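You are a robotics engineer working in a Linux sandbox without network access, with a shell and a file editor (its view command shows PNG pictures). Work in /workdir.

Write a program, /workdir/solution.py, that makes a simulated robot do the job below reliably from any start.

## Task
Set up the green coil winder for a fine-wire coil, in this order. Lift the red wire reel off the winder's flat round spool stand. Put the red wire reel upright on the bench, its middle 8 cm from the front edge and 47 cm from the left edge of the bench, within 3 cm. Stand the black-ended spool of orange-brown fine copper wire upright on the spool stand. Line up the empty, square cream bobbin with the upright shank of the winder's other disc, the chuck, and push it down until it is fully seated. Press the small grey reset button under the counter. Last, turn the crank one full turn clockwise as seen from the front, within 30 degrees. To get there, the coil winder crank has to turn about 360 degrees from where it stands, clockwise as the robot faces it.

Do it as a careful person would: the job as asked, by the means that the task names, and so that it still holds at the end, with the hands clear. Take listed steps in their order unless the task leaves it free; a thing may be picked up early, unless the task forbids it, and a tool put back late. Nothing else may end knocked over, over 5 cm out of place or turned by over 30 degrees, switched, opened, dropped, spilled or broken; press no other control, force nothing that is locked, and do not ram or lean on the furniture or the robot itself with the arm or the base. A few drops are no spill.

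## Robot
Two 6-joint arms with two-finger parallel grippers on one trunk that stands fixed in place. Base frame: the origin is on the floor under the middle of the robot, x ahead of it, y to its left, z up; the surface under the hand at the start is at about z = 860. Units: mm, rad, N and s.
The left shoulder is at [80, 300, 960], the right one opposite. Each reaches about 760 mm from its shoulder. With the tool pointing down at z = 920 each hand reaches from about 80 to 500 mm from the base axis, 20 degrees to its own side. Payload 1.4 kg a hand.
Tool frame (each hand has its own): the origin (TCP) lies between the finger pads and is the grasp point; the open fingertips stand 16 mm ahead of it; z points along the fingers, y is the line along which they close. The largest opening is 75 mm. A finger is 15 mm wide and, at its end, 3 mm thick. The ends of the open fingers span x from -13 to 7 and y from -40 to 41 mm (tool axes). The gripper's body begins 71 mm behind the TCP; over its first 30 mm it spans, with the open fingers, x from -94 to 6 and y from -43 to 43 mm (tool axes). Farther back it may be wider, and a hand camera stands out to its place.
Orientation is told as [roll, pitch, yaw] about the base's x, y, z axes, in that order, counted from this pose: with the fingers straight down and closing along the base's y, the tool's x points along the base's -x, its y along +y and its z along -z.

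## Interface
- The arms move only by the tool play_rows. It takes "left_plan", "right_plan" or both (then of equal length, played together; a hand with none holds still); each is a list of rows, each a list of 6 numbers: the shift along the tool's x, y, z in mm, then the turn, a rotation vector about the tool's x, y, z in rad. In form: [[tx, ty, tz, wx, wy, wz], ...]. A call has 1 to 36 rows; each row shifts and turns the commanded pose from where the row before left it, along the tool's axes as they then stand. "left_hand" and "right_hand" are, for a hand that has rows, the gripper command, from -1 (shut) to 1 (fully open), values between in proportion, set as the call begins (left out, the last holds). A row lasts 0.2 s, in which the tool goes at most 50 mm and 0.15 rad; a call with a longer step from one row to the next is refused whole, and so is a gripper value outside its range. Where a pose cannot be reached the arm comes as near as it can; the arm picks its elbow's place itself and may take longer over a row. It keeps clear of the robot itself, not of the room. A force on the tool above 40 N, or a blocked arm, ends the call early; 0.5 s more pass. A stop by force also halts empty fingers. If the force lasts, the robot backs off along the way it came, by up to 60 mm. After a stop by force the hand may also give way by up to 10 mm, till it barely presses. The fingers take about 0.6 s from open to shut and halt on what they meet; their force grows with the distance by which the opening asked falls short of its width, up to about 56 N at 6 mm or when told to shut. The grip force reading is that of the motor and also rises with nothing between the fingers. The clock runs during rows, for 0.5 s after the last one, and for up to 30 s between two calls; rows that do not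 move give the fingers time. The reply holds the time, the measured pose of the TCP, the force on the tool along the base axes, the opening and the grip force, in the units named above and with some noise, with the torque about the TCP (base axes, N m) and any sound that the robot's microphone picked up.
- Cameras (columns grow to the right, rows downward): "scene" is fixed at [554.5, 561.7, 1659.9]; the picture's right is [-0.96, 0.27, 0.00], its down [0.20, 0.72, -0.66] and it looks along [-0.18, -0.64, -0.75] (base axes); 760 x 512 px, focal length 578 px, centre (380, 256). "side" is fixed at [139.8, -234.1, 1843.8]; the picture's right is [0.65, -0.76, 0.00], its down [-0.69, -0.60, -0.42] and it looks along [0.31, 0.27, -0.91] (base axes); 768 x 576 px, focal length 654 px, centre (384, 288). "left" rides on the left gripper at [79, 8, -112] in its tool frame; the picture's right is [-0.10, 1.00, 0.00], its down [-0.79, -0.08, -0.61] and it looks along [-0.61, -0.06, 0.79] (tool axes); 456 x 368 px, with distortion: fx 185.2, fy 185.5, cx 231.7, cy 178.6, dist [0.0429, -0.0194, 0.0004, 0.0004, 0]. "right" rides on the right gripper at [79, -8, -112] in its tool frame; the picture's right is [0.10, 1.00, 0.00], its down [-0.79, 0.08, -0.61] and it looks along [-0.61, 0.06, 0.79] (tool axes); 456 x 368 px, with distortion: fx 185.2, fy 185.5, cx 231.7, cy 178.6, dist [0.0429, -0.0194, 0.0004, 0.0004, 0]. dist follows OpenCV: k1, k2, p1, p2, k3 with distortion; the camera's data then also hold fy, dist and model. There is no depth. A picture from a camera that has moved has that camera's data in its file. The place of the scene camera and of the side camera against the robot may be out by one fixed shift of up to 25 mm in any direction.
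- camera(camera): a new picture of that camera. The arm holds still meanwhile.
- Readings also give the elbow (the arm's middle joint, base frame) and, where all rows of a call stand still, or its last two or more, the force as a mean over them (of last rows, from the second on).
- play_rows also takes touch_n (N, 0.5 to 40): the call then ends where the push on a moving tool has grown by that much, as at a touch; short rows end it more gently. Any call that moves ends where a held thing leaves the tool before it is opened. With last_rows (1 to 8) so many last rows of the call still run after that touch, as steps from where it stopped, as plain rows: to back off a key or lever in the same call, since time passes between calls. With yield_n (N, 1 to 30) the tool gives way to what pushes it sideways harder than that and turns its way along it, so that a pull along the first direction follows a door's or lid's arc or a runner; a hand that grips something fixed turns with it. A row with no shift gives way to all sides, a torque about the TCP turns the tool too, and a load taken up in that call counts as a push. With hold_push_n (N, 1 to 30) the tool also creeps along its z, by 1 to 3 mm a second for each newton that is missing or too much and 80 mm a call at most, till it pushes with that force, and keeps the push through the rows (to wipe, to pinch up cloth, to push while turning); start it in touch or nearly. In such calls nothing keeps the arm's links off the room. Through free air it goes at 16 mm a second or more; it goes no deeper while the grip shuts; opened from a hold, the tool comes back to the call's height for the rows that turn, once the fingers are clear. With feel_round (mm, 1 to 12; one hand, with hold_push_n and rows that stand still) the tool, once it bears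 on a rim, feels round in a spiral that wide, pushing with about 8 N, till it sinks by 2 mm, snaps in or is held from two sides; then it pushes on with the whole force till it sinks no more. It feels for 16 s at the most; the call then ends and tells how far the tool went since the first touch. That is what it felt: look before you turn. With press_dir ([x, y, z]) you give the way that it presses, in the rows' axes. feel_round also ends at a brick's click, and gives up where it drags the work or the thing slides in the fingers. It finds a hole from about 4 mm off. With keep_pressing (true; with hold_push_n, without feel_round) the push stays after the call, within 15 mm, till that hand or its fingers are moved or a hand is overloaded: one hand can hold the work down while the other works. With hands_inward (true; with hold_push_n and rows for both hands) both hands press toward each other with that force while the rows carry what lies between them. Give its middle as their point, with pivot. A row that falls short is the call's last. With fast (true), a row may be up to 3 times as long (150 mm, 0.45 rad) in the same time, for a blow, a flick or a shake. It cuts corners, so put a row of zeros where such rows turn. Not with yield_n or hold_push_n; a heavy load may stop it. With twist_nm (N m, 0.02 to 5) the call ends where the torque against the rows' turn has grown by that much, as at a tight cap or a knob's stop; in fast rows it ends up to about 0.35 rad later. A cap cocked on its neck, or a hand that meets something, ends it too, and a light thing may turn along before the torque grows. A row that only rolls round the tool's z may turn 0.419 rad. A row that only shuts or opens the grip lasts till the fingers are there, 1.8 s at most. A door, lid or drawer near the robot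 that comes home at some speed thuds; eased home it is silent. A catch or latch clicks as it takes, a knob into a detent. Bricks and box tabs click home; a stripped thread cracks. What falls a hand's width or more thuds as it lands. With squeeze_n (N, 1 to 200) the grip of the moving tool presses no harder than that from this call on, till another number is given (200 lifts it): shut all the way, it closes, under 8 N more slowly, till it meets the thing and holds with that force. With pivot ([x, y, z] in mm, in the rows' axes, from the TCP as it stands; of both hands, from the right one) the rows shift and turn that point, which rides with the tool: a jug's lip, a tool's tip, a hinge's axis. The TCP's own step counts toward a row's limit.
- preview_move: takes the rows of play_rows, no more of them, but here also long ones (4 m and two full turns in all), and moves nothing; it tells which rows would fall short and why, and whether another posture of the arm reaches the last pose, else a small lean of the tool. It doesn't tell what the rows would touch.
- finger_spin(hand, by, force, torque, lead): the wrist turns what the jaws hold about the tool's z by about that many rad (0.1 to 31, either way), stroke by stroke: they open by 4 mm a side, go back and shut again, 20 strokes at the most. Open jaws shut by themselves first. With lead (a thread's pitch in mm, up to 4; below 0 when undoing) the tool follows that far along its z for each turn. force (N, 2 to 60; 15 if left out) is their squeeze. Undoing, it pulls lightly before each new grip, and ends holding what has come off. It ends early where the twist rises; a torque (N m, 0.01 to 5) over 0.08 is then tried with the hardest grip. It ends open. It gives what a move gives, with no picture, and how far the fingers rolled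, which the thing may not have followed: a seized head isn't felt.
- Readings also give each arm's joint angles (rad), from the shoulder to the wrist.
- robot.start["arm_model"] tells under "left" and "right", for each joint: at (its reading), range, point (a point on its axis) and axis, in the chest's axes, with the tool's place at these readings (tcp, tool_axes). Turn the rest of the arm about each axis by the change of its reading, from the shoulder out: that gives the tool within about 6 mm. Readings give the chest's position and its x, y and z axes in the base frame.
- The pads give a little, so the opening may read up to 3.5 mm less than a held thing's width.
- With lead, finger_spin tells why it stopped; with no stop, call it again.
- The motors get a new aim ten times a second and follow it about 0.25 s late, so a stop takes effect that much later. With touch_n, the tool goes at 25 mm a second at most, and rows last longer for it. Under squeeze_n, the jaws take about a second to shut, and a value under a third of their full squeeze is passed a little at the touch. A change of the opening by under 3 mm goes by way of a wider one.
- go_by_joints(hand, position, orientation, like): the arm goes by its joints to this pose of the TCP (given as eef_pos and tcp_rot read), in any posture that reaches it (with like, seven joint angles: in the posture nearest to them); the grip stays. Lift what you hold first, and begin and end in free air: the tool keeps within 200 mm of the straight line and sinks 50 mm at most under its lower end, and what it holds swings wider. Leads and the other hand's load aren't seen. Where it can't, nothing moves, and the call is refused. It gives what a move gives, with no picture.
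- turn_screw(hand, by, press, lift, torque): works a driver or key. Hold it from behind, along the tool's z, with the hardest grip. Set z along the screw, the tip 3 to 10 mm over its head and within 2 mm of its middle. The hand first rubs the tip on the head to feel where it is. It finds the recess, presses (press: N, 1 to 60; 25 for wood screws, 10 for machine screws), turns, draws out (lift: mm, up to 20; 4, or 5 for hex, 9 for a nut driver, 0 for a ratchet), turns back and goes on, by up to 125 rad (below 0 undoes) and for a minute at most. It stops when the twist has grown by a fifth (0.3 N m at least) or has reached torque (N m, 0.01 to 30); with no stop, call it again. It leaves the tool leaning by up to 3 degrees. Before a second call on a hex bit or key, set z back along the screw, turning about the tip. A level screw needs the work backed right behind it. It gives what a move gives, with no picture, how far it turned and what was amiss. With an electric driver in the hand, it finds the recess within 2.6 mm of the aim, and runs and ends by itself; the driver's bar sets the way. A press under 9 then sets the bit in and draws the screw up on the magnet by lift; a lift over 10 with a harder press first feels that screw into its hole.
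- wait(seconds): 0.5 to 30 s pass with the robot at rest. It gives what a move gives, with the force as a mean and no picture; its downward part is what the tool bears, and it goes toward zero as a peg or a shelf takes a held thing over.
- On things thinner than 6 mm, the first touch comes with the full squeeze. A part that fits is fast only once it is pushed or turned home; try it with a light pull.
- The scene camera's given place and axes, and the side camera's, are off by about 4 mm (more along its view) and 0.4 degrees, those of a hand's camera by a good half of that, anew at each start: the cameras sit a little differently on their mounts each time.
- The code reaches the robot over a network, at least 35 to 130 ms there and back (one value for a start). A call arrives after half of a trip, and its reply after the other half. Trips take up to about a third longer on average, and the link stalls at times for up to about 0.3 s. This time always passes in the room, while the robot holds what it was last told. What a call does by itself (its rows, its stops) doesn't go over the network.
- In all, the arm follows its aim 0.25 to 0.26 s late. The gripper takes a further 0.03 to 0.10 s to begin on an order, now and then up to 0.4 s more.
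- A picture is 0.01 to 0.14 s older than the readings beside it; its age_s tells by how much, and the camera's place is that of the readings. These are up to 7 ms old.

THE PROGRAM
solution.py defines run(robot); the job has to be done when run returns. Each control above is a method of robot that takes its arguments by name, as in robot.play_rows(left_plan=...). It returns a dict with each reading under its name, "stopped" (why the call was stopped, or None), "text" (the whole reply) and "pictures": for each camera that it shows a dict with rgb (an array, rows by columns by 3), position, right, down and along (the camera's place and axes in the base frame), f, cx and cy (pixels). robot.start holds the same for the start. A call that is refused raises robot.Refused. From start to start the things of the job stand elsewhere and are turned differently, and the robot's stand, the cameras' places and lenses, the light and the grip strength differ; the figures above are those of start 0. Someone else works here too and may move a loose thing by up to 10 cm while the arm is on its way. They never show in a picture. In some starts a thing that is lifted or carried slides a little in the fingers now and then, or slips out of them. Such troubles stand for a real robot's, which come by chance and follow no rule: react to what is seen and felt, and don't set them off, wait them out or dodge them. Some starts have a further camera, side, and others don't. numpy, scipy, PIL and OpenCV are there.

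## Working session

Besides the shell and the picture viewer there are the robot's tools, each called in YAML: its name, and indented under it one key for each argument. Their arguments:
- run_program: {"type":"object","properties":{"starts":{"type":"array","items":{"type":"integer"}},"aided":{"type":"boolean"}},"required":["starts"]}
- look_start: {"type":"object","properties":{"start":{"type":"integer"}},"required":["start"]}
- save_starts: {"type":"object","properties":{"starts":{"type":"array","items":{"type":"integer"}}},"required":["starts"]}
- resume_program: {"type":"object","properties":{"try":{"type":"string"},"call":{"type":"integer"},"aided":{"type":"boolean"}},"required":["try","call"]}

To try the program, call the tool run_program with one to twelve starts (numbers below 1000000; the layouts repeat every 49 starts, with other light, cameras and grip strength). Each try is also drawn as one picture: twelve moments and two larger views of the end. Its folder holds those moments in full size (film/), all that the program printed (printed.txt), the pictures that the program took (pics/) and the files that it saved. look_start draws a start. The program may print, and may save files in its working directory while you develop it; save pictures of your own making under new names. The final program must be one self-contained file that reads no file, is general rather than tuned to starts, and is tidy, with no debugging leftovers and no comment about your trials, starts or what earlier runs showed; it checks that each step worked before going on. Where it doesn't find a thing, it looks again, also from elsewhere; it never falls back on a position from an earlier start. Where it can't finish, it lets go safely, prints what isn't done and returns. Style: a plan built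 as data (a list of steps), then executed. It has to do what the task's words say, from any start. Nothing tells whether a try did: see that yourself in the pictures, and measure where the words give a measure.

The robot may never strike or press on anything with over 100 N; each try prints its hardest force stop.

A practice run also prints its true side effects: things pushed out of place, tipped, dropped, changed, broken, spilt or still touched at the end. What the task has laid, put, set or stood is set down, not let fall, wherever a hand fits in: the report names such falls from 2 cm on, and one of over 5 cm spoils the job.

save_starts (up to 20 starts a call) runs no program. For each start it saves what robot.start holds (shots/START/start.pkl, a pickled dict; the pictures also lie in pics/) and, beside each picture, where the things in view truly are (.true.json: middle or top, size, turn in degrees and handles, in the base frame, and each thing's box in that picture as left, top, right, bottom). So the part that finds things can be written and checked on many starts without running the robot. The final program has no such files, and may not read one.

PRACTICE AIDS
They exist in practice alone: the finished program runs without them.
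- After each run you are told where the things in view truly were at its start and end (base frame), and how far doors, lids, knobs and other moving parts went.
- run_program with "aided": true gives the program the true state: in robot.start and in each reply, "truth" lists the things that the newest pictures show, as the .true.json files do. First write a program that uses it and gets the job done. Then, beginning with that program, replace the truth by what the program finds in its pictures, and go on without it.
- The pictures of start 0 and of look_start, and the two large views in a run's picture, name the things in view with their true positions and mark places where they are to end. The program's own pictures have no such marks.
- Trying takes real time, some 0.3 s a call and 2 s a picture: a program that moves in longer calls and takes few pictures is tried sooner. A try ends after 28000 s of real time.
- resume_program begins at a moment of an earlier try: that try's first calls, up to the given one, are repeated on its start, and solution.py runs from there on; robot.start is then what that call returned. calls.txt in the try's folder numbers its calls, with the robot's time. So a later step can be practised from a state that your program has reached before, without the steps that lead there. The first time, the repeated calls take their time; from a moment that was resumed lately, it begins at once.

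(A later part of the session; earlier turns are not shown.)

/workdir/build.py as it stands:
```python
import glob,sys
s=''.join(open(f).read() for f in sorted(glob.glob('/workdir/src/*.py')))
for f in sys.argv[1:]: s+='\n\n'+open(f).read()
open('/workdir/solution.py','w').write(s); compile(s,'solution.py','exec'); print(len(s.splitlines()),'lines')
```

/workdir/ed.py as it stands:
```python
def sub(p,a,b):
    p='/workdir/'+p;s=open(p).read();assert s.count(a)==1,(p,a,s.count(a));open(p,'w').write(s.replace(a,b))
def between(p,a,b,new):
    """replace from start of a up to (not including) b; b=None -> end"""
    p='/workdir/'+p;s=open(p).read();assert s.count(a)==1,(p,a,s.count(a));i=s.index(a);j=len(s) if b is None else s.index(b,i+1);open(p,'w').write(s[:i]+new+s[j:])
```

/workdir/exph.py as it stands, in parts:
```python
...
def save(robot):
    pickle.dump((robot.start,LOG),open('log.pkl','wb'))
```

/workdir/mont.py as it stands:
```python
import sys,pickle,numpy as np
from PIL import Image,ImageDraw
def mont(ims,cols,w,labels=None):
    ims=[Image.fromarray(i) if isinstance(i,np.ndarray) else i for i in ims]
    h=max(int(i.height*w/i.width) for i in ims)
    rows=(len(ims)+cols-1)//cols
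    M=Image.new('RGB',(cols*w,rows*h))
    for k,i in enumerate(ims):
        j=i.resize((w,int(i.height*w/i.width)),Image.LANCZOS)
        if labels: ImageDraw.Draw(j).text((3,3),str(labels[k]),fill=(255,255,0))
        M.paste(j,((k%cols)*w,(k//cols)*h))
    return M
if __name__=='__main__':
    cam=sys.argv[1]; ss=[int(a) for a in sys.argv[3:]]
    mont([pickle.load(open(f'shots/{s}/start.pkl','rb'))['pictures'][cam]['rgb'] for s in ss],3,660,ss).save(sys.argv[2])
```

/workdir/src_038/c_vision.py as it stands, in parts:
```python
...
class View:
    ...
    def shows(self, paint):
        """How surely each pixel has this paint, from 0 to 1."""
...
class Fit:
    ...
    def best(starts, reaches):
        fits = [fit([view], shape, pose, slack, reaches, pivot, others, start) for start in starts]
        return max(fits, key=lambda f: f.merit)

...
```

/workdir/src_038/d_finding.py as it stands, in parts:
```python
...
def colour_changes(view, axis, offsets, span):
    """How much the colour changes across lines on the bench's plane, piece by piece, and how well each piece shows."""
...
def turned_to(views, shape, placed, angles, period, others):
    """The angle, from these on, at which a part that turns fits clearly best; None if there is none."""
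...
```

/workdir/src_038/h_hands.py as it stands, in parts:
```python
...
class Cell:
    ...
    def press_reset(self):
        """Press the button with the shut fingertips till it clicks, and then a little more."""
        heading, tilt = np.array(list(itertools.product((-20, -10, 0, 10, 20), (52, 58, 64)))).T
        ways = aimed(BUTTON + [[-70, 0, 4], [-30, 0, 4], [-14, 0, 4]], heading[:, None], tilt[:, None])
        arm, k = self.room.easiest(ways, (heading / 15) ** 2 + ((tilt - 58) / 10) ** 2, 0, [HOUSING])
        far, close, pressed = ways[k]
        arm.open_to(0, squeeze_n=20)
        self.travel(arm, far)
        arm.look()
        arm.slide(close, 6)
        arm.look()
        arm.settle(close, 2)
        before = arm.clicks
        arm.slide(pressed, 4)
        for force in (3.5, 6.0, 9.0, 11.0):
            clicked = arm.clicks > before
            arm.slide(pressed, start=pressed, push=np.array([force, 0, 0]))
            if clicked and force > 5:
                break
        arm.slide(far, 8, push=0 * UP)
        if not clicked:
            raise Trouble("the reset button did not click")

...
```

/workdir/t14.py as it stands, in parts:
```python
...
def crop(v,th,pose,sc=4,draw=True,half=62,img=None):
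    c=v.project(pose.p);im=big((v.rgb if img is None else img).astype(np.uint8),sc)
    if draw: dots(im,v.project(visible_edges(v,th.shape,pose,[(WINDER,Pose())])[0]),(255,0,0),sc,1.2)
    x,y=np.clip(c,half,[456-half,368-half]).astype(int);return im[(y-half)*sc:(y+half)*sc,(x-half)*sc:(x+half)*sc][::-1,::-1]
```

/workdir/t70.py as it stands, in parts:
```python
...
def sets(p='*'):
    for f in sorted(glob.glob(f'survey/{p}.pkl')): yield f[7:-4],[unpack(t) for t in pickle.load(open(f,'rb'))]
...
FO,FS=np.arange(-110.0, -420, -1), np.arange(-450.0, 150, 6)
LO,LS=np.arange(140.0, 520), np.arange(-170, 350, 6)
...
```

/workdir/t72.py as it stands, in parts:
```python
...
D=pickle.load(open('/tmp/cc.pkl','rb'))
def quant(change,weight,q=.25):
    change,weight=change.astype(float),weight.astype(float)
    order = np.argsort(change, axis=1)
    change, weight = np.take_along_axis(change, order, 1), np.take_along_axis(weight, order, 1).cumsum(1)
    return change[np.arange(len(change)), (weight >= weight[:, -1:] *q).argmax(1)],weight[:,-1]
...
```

```bash
cd /workdir && cat > t73.py <<'E'
from t72 import *
Q={r:[(k,[quant(*c) for c in cc]) for k,cc in vs] for r,vs in D.items()}
def pooled(r,ks,ax): return quant(np.hstack([D[r][k][1][ax][0] for k in ks]),np.hstack([D[r][k][1][ax][1] for k in ks]))
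def mean(cap):
    def f(r,ks,ax):
        low,w=np.transpose([Q[r][k][1][ax] for k in ks],(1,0,2));return (np.minimum(low,cap)*w).sum(0)/(w.sum(0)+1e-6),w.sum(0)
    return f
for ax,O,T in((0,FO,-210),(1,LO,220)):
  for drop in((),('side',),('side','scene')):
    for name,rule in(('pooled',pooled),('mean.4',mean(.4)),('mean.5',mean(.5)),('mean9',mean(9))):
        R=[]
        for r,vs in Q.items():
            ks=[i for i,(k,_) in enumerate(vs) if k not in drop]
            low,w=rule(r,ks,ax)
            if w[abs(O-T).argmin()]<80: continue
            first=np.argmax(low>.18)
            R.append((low[abs(O-T)<10].max(),low[abs(O)<abs(T)-20].max(),np.average(O[first:first+16],weights=low[first:first+16]**4)-T))
        R=np.array(R)
        if len(R): print(ax,len(drop),name,len(R),'peak',np.sort(R[:,0])[:3],'noise',np.sort(R[:,1])[-3:],'err',np.percentile(R[:,2],[0,2,10,50,90,98,100]).round(1))
E
time python t73.py
```

```text
0 0 pooled 125 peak [0.21 0.27 0.28] noise [0.12 0.12 0.12] err [-8.9 -5.2 -4.5 -2.  -0.2  1.3  1.5]
0 0 mean.4 125 peak [0.26 0.28 0.29] noise [0.12 0.12 0.12] err [-6.8 -5.2 -3.7 -1.3  0.5  1.4  1.6]
0 0 mean.5 125 peak [0.26 0.28 0.31] noise [0.12 0.12 0.12] err [-7.1 -5.4 -3.6 -1.4  0.7  1.4  1.9]
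0 0 mean9 125 peak [0.26 0.28 0.31] noise [0.12 0.12 0.12] err [-8.  -5.5 -3.7 -1.1  0.8  1.6  2.1]
0 1 pooled 125 peak [0.16 0.19 0.2 ] noise [0.11 0.12 0.12] err [-8.9 -6.5 -5.5 -2.4 -0.1  1.4 90.9]
0 1 mean.4 125 peak [0.24 0.25 0.26] noise [0.11 0.11 0.12] err [-6.8 -5.9 -4.9 -1.7  0.7  2.   2.4]
0 1 mean.5 125 peak [0.24 0.25 0.27] noise [0.11 0.11 0.12] err [-7.1 -6.3 -5.3 -1.6  0.6  2.2  2.5]
0 1 mean9 125 peak [0.24 0.25 0.27] noise [0.11 0.11 0.12] err [-8.  -7.1 -5.7 -1.2  0.7  2.1  2.3]
0 2 pooled 125 peak [0.18 0.19 0.22] noise [0.12 0.12 0.12] err [-14.6 -10.8  -7.8  -3.2  -0.3   1.    2. ]
0 2 mean.4 125 peak [0.19 0.2  0.24] noise [0.12 0.12 0.12] err [-10.1  -8.5  -7.   -3.3  -0.7   0.4   1.6]
0 2 mean.5 125 peak [0.2  0.21 0.24] noise [0.12 0.12 0.12] err [-10.1  -8.2  -6.8  -3.2  -0.8   0.4   1.5]
0 2 mean9 125 peak [0.2  0.21 0.24] noise [0.12 0.12 0.12] err [-10.1  -8.2  -6.8  -3.2  -0.8   0.4   1.5]
1 0 pooled 124 peak [0.24 0.27 0.28] noise [0.08 0.09 0.09] err [-3.2 -2.7 -2.1 -0.9  0.5  1.7  2.4]
1 0 mean.4 124 peak [0.27 0.29 0.29] noise [0.11 0.12 0.13] err [-3.  -2.6 -2.1 -1.   0.5  1.   1.7]
1 0 mean.5 124 peak [0.3  0.31 0.31] noise [0.11 0.12 0.15] err [-2.8 -2.5 -2.  -0.9  0.5  1.1  1.6]
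1 0 mean9 124 peak [0.3  0.31 0.33] noise [0.11 0.12 0.16] err [-2.8 -2.6 -1.9 -0.6  0.7  1.6  2.6]
1 1 pooled 118 peak [0.24 0.27 0.28] noise [0.11 0.11 0.16] err [-3.9 -3.  -2.4 -0.9  0.4  1.9  4.1]
1 1 mean.4 118 peak [0.27 0.29 0.29] noise [0.12 0.12 0.18] err [-26.8  -3.3  -2.5  -1.    0.1   1.6   2.4]
1 1 mean.5 118 peak [0.3  0.3  0.31] noise [0.12 0.12 0.18] err [-26.8  -3.1  -2.4  -1.    0.2   1.3   1.7]
1 1 mean9 118 peak [0.3  0.3  0.31] noise [0.12 0.12 0.18] err [-26.8  -3.1  -2.4  -1.    0.5   1.5   2.6]
1 2 pooled 9 peak [0.24 0.26 0.26] noise [0.06 0.09 0.09] err [-2.1 -2.  -1.7 -0.7  0.7  1.5  1.7]
1 2 mean.4 9 peak [0.27 0.28 0.28] noise [0.07 0.08 0.08] err [-2.3 -2.2 -1.9 -0.6  0.4  0.5  0.5]
1 2 mean.5 9 peak [0.29 0.29 0.3 ] noise [0.07 0.08 0.08] err [-2.4 -2.3 -1.9 -0.6  0.3  0.8  0.9]
1 2 mean9 9 peak [0.3  0.31 0.31] noise [0.07 0.08 0.08] err [-2.8 -2.7 -2.2 -0.5  0.2  1.2  1.4]
real	0m3.028s
user	0m2.892s
sys	0m0.327s
```

```bash
cd /workdir && cat > t74.py <<'E'
from t72 import *
Q={r:[(k,[quant(*c) for c in cc]) for k,cc in vs] for r,vs in D.items()}
def one(low,w,O,thr=.18):
    low=low*(w>15);first=np.argmax(low>thr)
    if low[first]<=thr: return None
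    return np.average(O[first:first+16],weights=low[first:first+16]**4),w[first]
for ax,O,T in((0,FO,-210),(1,LO,220)):
  for r,vs in Q.items():
    es=[(k,one(*q[ax],O),q[ax][1][abs(O-T).argmin()]) for k,q in vs]
    if any(e and abs(e[0]-T)>10 or not e and w>15 for k,e,w in es): print(ax,r,[(k,e and (round(e[0]-T),round(e[1])),round(w)) for k,e,w in es])
  for drop in((),('side',),('side','scene')):
    R=[];n1=0
    for r,vs in Q.items():
        es=[e for k,q in vs if k not in drop and (e:=one(*q[ax],O))]
        if not es: continue
        at,w=np.transpose(es);agree=abs(at[:,None]-at)<15;best=agree[(agree@w).argmax()]
        if w[best].sum()<80+w[~best].sum(): continue
        if best.sum()<2: n1+=1;continue
        R.append(np.average(at,weights=w*best)-T)
    print(ax,drop,len(R),'single',n1,np.percentile(R,[0,2,10,50,90,98,100]).round(1))
E
time python t74.py
```

```text
0 021_start3 [('scene', (2, 164), 164), ('side', (-3, 227), 222), ('hand', (-4, 81), 82), ('hand', (-75, 18), 13), ('side', (2, 164), 164), ('side', (-3, 227), 222), ('hand', (-5, 82), 82), ('hand', (-76, 18), 13), ('side', (2, 164), 164), ('side', (-3, 227), 222), ('hand', (-3, 82), 82), ('hand', (-76, 18), 13)]
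0 021_start79 [('scene', (-5, 149), 149), ('side', (-16, 21), 21), ('hand', (-5, 62), 62), ('hand', (-3, 79), 81)]
0 023_start100 [('scene', (-2, 211), 211), ('side', (39, 70), 126), ('hand', (-3, 53), 55), ('hand', (-6, 101), 100)]
0 026_start129 [('scene', (-5, 181), 181), ('side', (91, 57), 142), ('hand', (-1, 53), 55), ('hand', (1, 105), 110)]
0 027_start129 [('scene', (-5, 181), 181), ('side', (91, 57), 142), ('hand', (-1, 52), 54), ('hand', (1, 104), 110)]
0 027_start138 [('scene', (-6, 103), 103), ('side', (56, 60), 70), ('hand', (-5, 38), 38), ('hand', (-6, 125), 124)]
0 029_start101 [('scene', (-8, 231), 232), ('hand', (-3, 79), 81), ('hand', (-56, 16), 13)]
0 036_start178 [('scene', (3, 163), 161), ('side', (-11, 78), 78), ('hand', (-2, 53), 54), ('hand', (-3, 105), 107)]
0 036_start181 [('scene', (3, 131), 130), ('side', (-6, 205), 206), ('hand', (-2, 52), 53), ('hand', (-13, 103), 95)]
0 037_start112 [('scene', (-1, 193), 193), ('side', (3, 150), 148), ('hand', (-4, 53), 53), ('hand', (-11, 105), 99)]
0 038_start231 [('scene', (-7, 191), 192), ('hand', (-7, 55), 55), ('hand', (-13, 101), 94)]
0 038_start238 [('scene', (1, 209), 208), ('hand', (-3, 50), 51), ('hand', (-13, 106), 97)]
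0 039_start244 [('scene', (3, 177), 177), ('side', (-13, 41), 41), ('hand', (-3, 52), 53), ('hand', (-8, 108), 105)]
0 039_start248 [('scene', (0, 169), 169), ('side', (-4, 233), 234), ('hand', (0, 82), 84), ('hand', (-49, 15), 13)]
0 () 125 single 0 [-8.9 -5.6 -3.9 -1.8 -0.   0.7  1.1]
0 ('side',) 125 single 0 [-8.9 -6.6 -5.4 -2.2  0.1  1.2  1.7]
0 ('side', 'scene') 123 single 0 [-10.7  -9.2  -7.2  -3.2  -0.7   0.3   1.4]
1 027_start140 [('scene', (-2, 131), 129), ('side', None, 16), ('hand', (-1, 41), 42), ('hand', None, 4)]
1 027_start142 [('scene', (-57, 94), 65), ('side', (1, 214), 212), ('hand', (-2, 24), 24), ('hand', None, 5)]
1 028_start140 [('scene', (-2, 131), 129), ('side', None, 16), ('hand', (-1, 41), 42), ('hand', None, 4)]
1 029_start134 [('scene', (-62, 35), 0), ('hand', (-4, 27), 28), ('hand', None, 6), ('hand', (-2, 57), 58)]
1 030_start134 [('scene', (-62, 32), 0), ('hand', (-3, 27), 28), ('hand', None, 6), ('hand', (-2, 57), 57)]
1 032_start193 [('scene', (-1, 219), 181), ('side', None, 24), ('hand', (0, 32), 33), ('hand', None, 5)]
1 032_start199 [('scene', (0, 226), 221), ('side', (-3, 28), 9), ('hand', (-14, 15), 11), ('hand', (0, 68), 69)]
1 032_start201 [('scene', (-3, 59), 58), ('side', None, 18), ('hand', (2, 52), 53), ('hand', None, 4)]
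1 035_start183 [('scene', (-65, 99), 0), ('side', (-3, 202), 204), ('hand', (2, 26), 26), ('hand', None, 6)]
1 037_start134 [('scene', (-62, 32), 0), ('side', (-2, 266), 263), ('hand', (-3, 27), 28), ('hand', None, 6)]
1 037_start183 [('scene', (-66, 82), 0), ('side', (-3, 202), 204), ('hand', (2, 26), 27), ('hand', None, 6)]
1 039_start250 [('scene', (-3, 114), 113), ('side', None, 28), ('hand', (2, 50), 52), ('hand', None, 4)]
1 () 122 single 0 [-2.8 -2.6 -2.  -0.6  0.8  1.5  1.7]
1 ('side',) 116 single 0 [-3.9 -3.  -2.4 -0.9  0.4  1.7  2.9]
1 ('side', 'scene') 9 single 0 [-2.6 -2.5 -2.4 -0.8 -0.2  0.6  0.8]
real	0m1.287s
user	0m1.261s
sys	0m0.222s
```

```bash
cd /workdir && cat ed.py && python - <<'E'
from ed import *
between('src/d_finding.py','def bench_edge(','def turned_to(','''def first_line(view, axis, offsets, span):
    """The first line on the way out where the colour changes along most of its length, and how well it shows."""
    change, weight = colour_changes(view, axis, offsets, span)
    order = np.argsort(change, axis=1)
    change, weight = np.take_along_axis(change, order, 1), np.take_along_axis(weight, order, 1).cumsum(1)
    low = change[np.arange(len(change)), (weight >= weight[:, -1:] / 4).argmax(1)] * (weight[:, -1] > 15)
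    first = np.argmax(low > 0.18)
    if low[first] <= 0.18:
        return np.nan, 0.0
    return np.average(offsets[first:first + 16], weights=low[first:first + 16] ** 4), weight[first, -1]


def bench_edge(views, axis, offsets, span):
    """The bench's edge as two or more of the views agree on it; None if it shows too poorly for that."""
    lines, weights = np.transpose([first_line(view, axis, offsets, span) for view in views])
    agree = np.abs(lines[:, None] - lines) < 15
    support = agree @ weights * (agree.sum(1) > 1)
    best = agree[support.argmax()]
    return np.average(lines[best], weights=weights[best]) if support.max() > 80 else None


''')
E
grep -n -A3 "def turned_to" src/d_finding.py | head; cat > t75.py <<'E'
from t70 import *
R=[]
for r,vs in sets():
    row=[]
    for ns in(0,1):
        us=[v for v in vs if not(ns and v.rgb.shape[1]==768)]
        f=bench_edge(us,0,FO,FS);l=f and bench_edge(us,1,LO,np.arange(f+40,350,6))
        row+=[f+210 if f else np.nan,l-220 if l else np.nan]
    R.append(row)
R=np.array(R);print(np.isnan(R).sum(0),np.nanmin(R,0),np.nanmax(R,0),np.nanmedian(R,0))
E
python t75.py; awk '{printf "%s:%s:%s ", $1,$2,substr($4,1,4)}' runs/039_start250/calls.txt | cut -c1000-2200; ls runs/039_start250/pics | grep png | tr '\n' ' '; grep -n "BUTTON" src/*.py
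```

```text
def sub(p,a,b):
    p='/workdir/'+p;s=open(p).read();assert s.count(a)==1,(p,a,s.count(a));open(p,'w').write(s.replace(a,b))
def between(p,a,b,new):
    """replace from start of a up to (not including) b; b=None -> end"""
    p='/workdir/'+p;s=open(p).read();assert s.count(a)==1,(p,a,s.count(a));i=s.index(a);j=len(s) if b is None else s.index(b,i+1);open(p,'w').write(s[:i]+new+s[j:])
124:def turned_to(views, shape, placed, angles, period, others):
125-    """The angle, from these on, at which a part that turns fits clearly best; None if there is none."""
126-    axis = unit(placed(0).gap(placed(1))[3:])
127-
[0 1 0 7] [-8.87 -2.82 -8.87 -3.72] [1.12 1.69 1.7  3.01] [-1.82 -0.67 -2.21 -0.91]
 78:119.1:play 79:120.1:play 80:121.4:play 81:122.8:play 82:123.8:play 83:126.0:play 84:126.9:play 85:127.0:came 86:132.0:play 87:132.0:came 88:134.0:play 89:135.2:play 90:136.1:play 91:136.2:came 92:139.7:play 93:142.3:play 94:142.3:came 95:145.9:play 96:146.8:play 97:150.2:play 98:150.2:came 99:155.3:play 100:158.8:play 101:158.9:came 102:161.5:play 103:161.5:came 104:163.6:play 105:164.7:play 106:165.9:play 107:168.2:play 108:169.2:play 109:172.1:play 110:172.2:came 111:175.0:play 112:175.1:came 113:177.5:play 114:177.6:came 115:180.0:play 116:184.3:play 117:185.3:play 118:190.1:play 119:190.1:came 120:191.8:play 121:193.8:play 122:198.2:play 123:200.0:play 124:204.8:play 125:204.8:came 126:206.9:play 127:211.3:play 128:212.2:play 129:217.0:play 130:217.1:came 131:218.3:play 132:220.3:play 133:224.7:play 134:225.7:play 135:229.8:play 136:229.9:came 137:231.2:play 138:232.1:play 139:234.2:play 140:238.5:play 141:239.9:play 142:243.2:play 143:245.0:play 144:245.1:came 145:250.4:play 146:250.5:came 
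000_left.png 000_right.png 000_scene.png 000_side.png 006_scene.png 007_side.png 008_scene.png 009_side.png 010_left.png 011_right.png 015_left.png 018_left.png 021_left.png 031_left.png 034_left.png 037_left.png 041_left.png 046_left.png 050_left.png 053_left.png 060_left.png 063_left.png 067_left.png 071_left.png 075_left.png 080_left.png 083_scene.png 084_side.png 085_left.png 086_right.png 090_left.png 094_left.png 104_left.png 106_left.png 111_left.png 115_left.png 120_left.png 124_left.png 126_left.png 134_left.png 136_left.png 139_left.png 145_left.png 152_left.png 158_left.png 165_left.png 174_left.png 176_scene.png src/b_shapes.py:40:BUTTON = np.array([-86.0, 5.0, 38.0])
src/h_hands.py:343:        ways = aimed(BUTTON + [[-70, 0, 4], [-30, 0, 4], [-14, 0, 4]], heading[:, None], tilt[:, None])
```

```bash
cd /workdir; cat > e40.py <<'E'
import numpy as np
from scipy.spatial.transform import Rotation
def run(robot):
    h='left';r=robot.start;print(r.get('heard'))
    R=Rotation.from_euler('xyz',r[h+'_tcp_rot']).as_matrix()@np.diag([-1,1,-1.])
    for k in range(6):
        c=robot.camera(camera=h)
        print(k,r[h+'_eef_pos'],r[h+'_tcp_rot'],r[h+'_ft_force'],r.get('heard'),[t.get('now') for t in c['truth'] if 'button' in t['name']])
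        if k in(0,5): robot.camera(camera='right');robot.camera(camera='side')
        r=robot.play_rows(left_plan=[[*(np.array([2.,0,0])@R),0,0,0],[0]*6])
E
cp e40.py solution.py
```

```text
(no output)
```

resume_program:
  try: "039_start250"
  call: 106
  aided: true

```text
start 250: the program ran to its end; ended at 172 s after 16 calls; force stops 0; side effects: winder reset is still touched; picture: runs/040_start250/film.png
truly, at the start (base frame, mm): insulated wire reel middle [613.0, -11.0, 1001.0], turned -76.0 degrees; fine copper wire spool middle [455.0, 145.0, 885.0], turned -89.0 degrees; winder spool stand top [610.0, -5.0, 984.0], turned -90.0 degrees; coil bobbin middle [517.0, 298.0, 882.0], turned 158.0 degrees; winder chuck top [590.0, 130.0, 987.0], turned -90.0 degrees; coil winder reset button middle [507.0, 135.0, 898.0], slid to -0.0 (shut 0.0, open 3.0); coil winder crank middle [475.0, 10.0, 899.0], turned to -0.0 degrees (shut 0.0, open 360.0); new field coil middle [442.0, -320.0, 876.0], turned -90.0 degrees; coil winder spindle middle [590.0, 130.0, 986.0], turned to 0.0 degrees (shut 0.0, open 360.0); varnish tin middle [602.0, -320.0, 890.0], turned -90.0 degrees; winding bench left drawer middle [584.0, -150.0, 743.0], slid to 0.0 (shut 0.0, open 386.0)
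truly, at the end (base frame, mm): insulated wire reel middle [454.0, -121.0, 877.0], turned -91.0 degrees; fine copper wire spool middle [608.0, -5.0, 1009.0], turned -96.0 degrees; winder spool stand top [610.0, -5.0, 984.0], turned -90.0 degrees; coil bobbin middle [592.0, 129.0, 1009.0], turned 180.0 degrees; winder chuck top [590.0, 130.0, 987.0], turned -91.0 degrees; coil winder reset button middle [510.0, 135.0, 898.0], slid to 3.0 (shut 0.0, open 3.0); coil winder crank middle [475.0, 10.0, 899.0], turned to -0.1 degrees (shut 0.0, open 360.0); coil winder spindle middle [590.0, 130.0, 986.0], turned to -1.2 degrees (shut 0.0, open 360.0); new field coil middle [442.0, -320.0, 876.0], turned -90.0 degrees; winding bench left drawer middle [584.0, -150.0, 743.0], slid to 0.0 (shut 0.0, open 386.0); varnish brush middle [542.0, -430.0, 867.0], turned -170.0 degrees; varnish tin middle [602.0, -320.0, 890.0], turned -90.0 degrees
truly, parts that move: coil winder reset button slides from 0 (shut) to 3 (open) mm: -0 at the start, -0 to 3 on the way, 3 at the end; coil winder crank turns from 0 (shut) to 360 (open) degrees: -0 at the start, -0.2 to -0 on the way, -0.1 at the end; coil winder spindle turns from 0 (shut) to 360 (open) degrees: 0 at the start, -1.6 to 0 on the way, -1.2 at the end; winding bench left drawer slides from 0 (shut) to 386 (open) mm: 0 at the start, 0 to 0 on the way, 0 at the end
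None
0 [491.0, 134.1, 903.1] [-0.071, -1.021, 0.086] [-3.6, -0.4, -0.4] None [2.5]
1 [491.4, 133.8, 902.9] [-0.071, -1.021, 0.086] [-7.3, 1.1, -0.2] None [3.0]
2 [491.6, 134.0, 902.7] [-0.068, -1.021, 0.08] [-9.5, 1.9, 1.0] None [3.0]
3 [491.8, 134.0, 902.8] [-0.059, -1.014, 0.073] [-10.0, 1.4, 1.5] None [3.0]
4 [492.0, 134.1, 902.9] [-0.052, -1.009, 0.068] [-11.9, 2.3, 2.6] None [3.0]
5 [492.2, 134.2, 902.8] [-0.043, -1.003, 0.059] [-13.8, 2.0, 4.1] None [3.0]
```

```bash
cd /workdir && cp final_038.py solution.py; ls runs | tail -2; ls runs/040*/pics | grep png
```

```text
039_start252
040_start250
131_left.png
132_right.png
133_side.png
135_left.png
138_left.png
140_left.png
142_left.png
144_left.png
145_right.png
146_side.png
```

```bash
cd /workdir && python - <<'E'
from ed import *
sub('src/h_hands.py','''            if clicked and force > 5:''','''            if clicked and force > 8:''')
from mont import mont
from PIL import Image
fs=['038_start230/pics/021_right','038_start230/pics/029_right','038_start233/pics/032_right','039_start244/pics/030_right']
import glob
ims=[]
for f in fs:
    g=glob.glob('runs/'+f+'.png')
    if g: ims.append(Image.open(g[0]).convert('RGB').crop((130,90,330,260)).rotate(180))
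mont(ims,4,420).save('v/a.png')
E
cat t68.py | head -30; sed -n 60,110p src/b_shapes.py
```

```text
import glob,re,numpy as np
for f in sorted(glob.glob('runs/0[123]*/log.txt')):
    if int(f[5:8])<18: continue
    L=open(f).read().split('\n');hand="?";th="?"
    for i,l in enumerate(L):
        m=re.match(r'LEG (\S+ ?\S* ?\S*) (left|right) cost \S+ hand (\[[^\]]*\])',l)
        if m: th,hand,li=m.group(1),m.group(3),i
        if 'open_to 0 ' in l: shut=i;w=re.search(r'w[\d.]+ g[\d.]+',l).group(0);t0=float(re.search(r' t([\d.]+) ',l).group(1))
        if 'held thing left' in l:
            row=re.search(r'row (\d+)',l).group(1);prev=[x for x in L[shut:i] if ' go ' in x]
            nxt=next((x for x in L[i:] if ' go ' in x or 'open_to' in x),'');t1=re.search(r' t([\d.]+) ',nxt)
            sk=next((re.search(r'TRUE mid (.*)',x) for x in L[i:] if x.startswith('seek')),None)
            print(f[5:-8],th.split()[-1],re.sub(r' +',' ',hand),w,'moves',len(prev),'row',row,'dt',t1 and round(float(t1.group(1))-t0),sk and re.sub(r' +',' ',sk.group(1)))
                Drum((0, 0, 120), 42, 14), Drum((0, 0, 127), 8, 30), *FITTINGS)


def chuck_at(angle):
    """The chuck's pose, turned by so many degrees."""
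    return standing((0, 0, 0), angle)


def crank_at(angle):
    """The crank's pose, so many degrees clockwise from hanging down."""
    return Pose(CRANK_AXLE, turn(np.multiply.outer(np.radians(angle), [1, 0, 0])))


@dataclass(eq=False)
class Thing:
    """A loose thing: two flanges with a core between them, gripped at some depth under its top."""

    name: str
    shape: Shape
    paint: str
    width: float
    height: float
    depth: float
    weight: float
    square: bool = False

    def on(self, point, yaw=0.0, lying=False):
        """Its pose as it stands on a point, or lies there on its side."""
        rest = Pose(UP * self.width / 2, turn([0, np.pi / 2, 0])) if lying else Pose(UP * self.height / 2)
        return standing(point, yaw) @ rest

    def askew(self, a, b):
        """By how many degrees it looks turned from one pose to the other."""
        cosines = np.abs(a.R.T @ b.R)
        return np.degrees(np.arccos(min(cosines[2, 2], cosines[0].max() if self.square else 1)))


def wound(name, paint, flange, wire, height, depth, weight):
    flanges = [Drum((0, 0, end * height / 2), flange, -end * 2.5) for end in (-1, 1)]
    shape = Shape(Drum((0, 0, 2.5 - height / 2), wire, height - 5, paint), *flanges)
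    return Thing(name, shape, paint, 2 * flange, height, depth, weight)


REEL = wound("red wire reel", "red", 29.7, 25, 35, 16, 2.0)
SPOOL = wound("fine wire spool", "orange", 31.8, 26.8, 50, 20, 4.0)
BOBBIN = Thing("bobbin", Shape(Block((-13, -13, -19.7), (13, 13, 19.7), "cream"),
                               *[Block((-25, -25, end * 19.7), (25, 25, end * 22.5), "cream") for end in (-1, 1)],
                               Block((-9, -9, -22.55), (9, 9, 22.55))), "cream", 50, 45, 16, 0.2, square=True)
THINGS = (REEL, SPOOL, BOBBIN)
```

View /workdir/v/a.png

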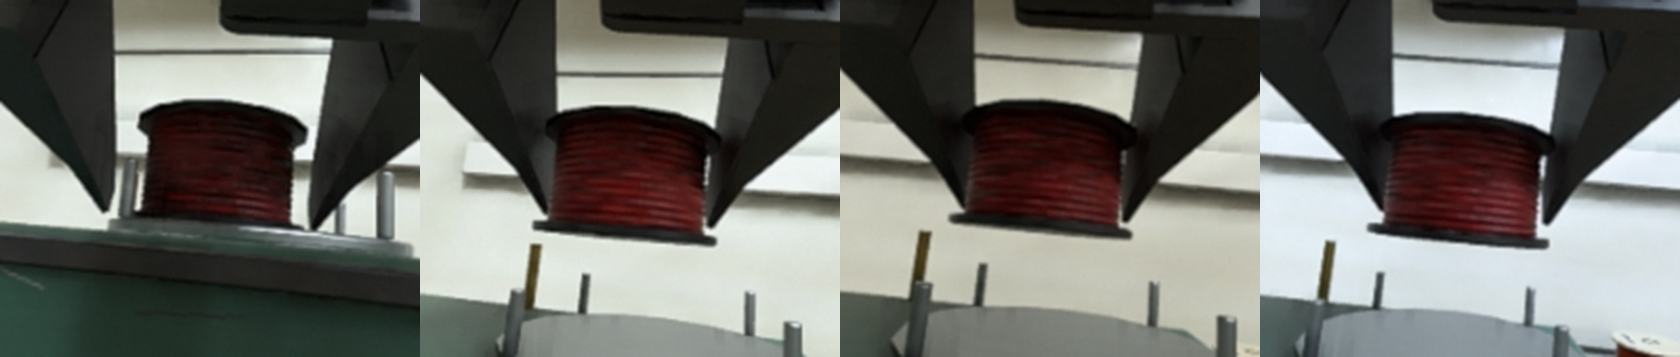

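```bash
cd /workdir; for r in 026 027 028 030 032 033 034 037 038 039; do for f in runs/${r}_*/printed.txt; do grep "^Trouble" $f | sed -E 's/row [0-9]+/row N/; s/(left|right) (arm|hand)/X/g' | cut -c10-90 | sort | uniq -c | sed "s|\$| @$(echo $f | cut -d/ -f2 | sed s/start//)|"; done; done | awk '{n=$1; $1=""; split($0,a,"@"); d[a[1]]=d[a[1]] " " a[2] (n>1?"x" n:"")} END{for(k in d) print k, "::", d[k]}' | sort
```

```text
 no hand can carry the bobbin to its place.  ::  030_183x2 034_219x8
 no hand can carry the red wire reel to its place.  ::  026_129x10
 the X has no clear way.  ::  030_190x8
 the X was stopped: out of reach.  ::  039_244x13
 the X was stopped: stopped in row N (X): the held thing left the tool; the comman  ::  026_135 027_146 030_183 030_189 030_190x2 033_211 034_223 037_134 037_211 038_230 038_233
 the bobbin does not go down into its place.  ::  026_123 026_127 027_140x2 032_197
 the bobbin is not to be seen.  ::  030_183x9 034_219
 the bobbin is not where it seems to be.  ::  026_135x3
 the bobbin moved as the hand came.  ::  030_191 034_219 038_235
 the fine wire spool slid in the fingers.  ::  033_211
 the red wire reel does not go down into its place.  ::  027_138 032_200
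 the red wire reel is not between the fingers.  ::  037_223
 the red wire reel moved as the hand came.  ::  027_139 037_134
```

```bash
cd /workdir && python build.py && cp solution.py final_041.py && rm -rf src_041 && cp -r src src_041 && diff final_038.py solution.py; awk 'length>120' solution.py | wc -l
```

```text
1743 lines
633,635c633,635
< def bench_edge(views, axis, offsets, span):
<     """The first line on the way out where the colour changes along most of its length; None if it shows too poorly."""
<     change, weight = map(np.hstack, zip(*(colour_changes(view, axis, offsets, span) for view in views)))
---
> def first_line(view, axis, offsets, span):
>     """The first line on the way out where the colour changes along most of its length, and how well it shows."""
>     change, weight = colour_changes(view, axis, offsets, span)
638c638
<     low = change[np.arange(len(change)), (weight >= weight[:, -1:] / 4).argmax(1)]
---
>     low = change[np.arange(len(change)), (weight >= weight[:, -1:] / 4).argmax(1)] * (weight[:, -1] > 15)
640,642c640,651
<     if low[first] <= 0.18 or weight[first, -1] < 80:
<         return None
<     return np.average(offsets[first:first + 16], weights=low[first:first + 16] ** 4)
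---
>     if low[first] <= 0.18:
>         return np.nan, 0.0
>     return np.average(offsets[first:first + 16], weights=low[first:first + 16] ** 4), weight[first, -1]
> 
> 
> def bench_edge(views, axis, offsets, span):
>     """The bench's edge as two or more of the views agree on it; None if it shows too poorly for that."""
>     lines, weights = np.transpose([first_line(view, axis, offsets, span) for view in views])
>     agree = np.abs(lines[:, None] - lines) < 15
>     support = agree @ weights * (agree.sum(1) > 1)
>     best = agree[support.argmax()]
>     return np.average(lines[best], weights=weights[best]) if support.max() > 80 else None
1601c1610
<             if clicked and force > 5:
---
>             if clicked and force > 8:
0
```

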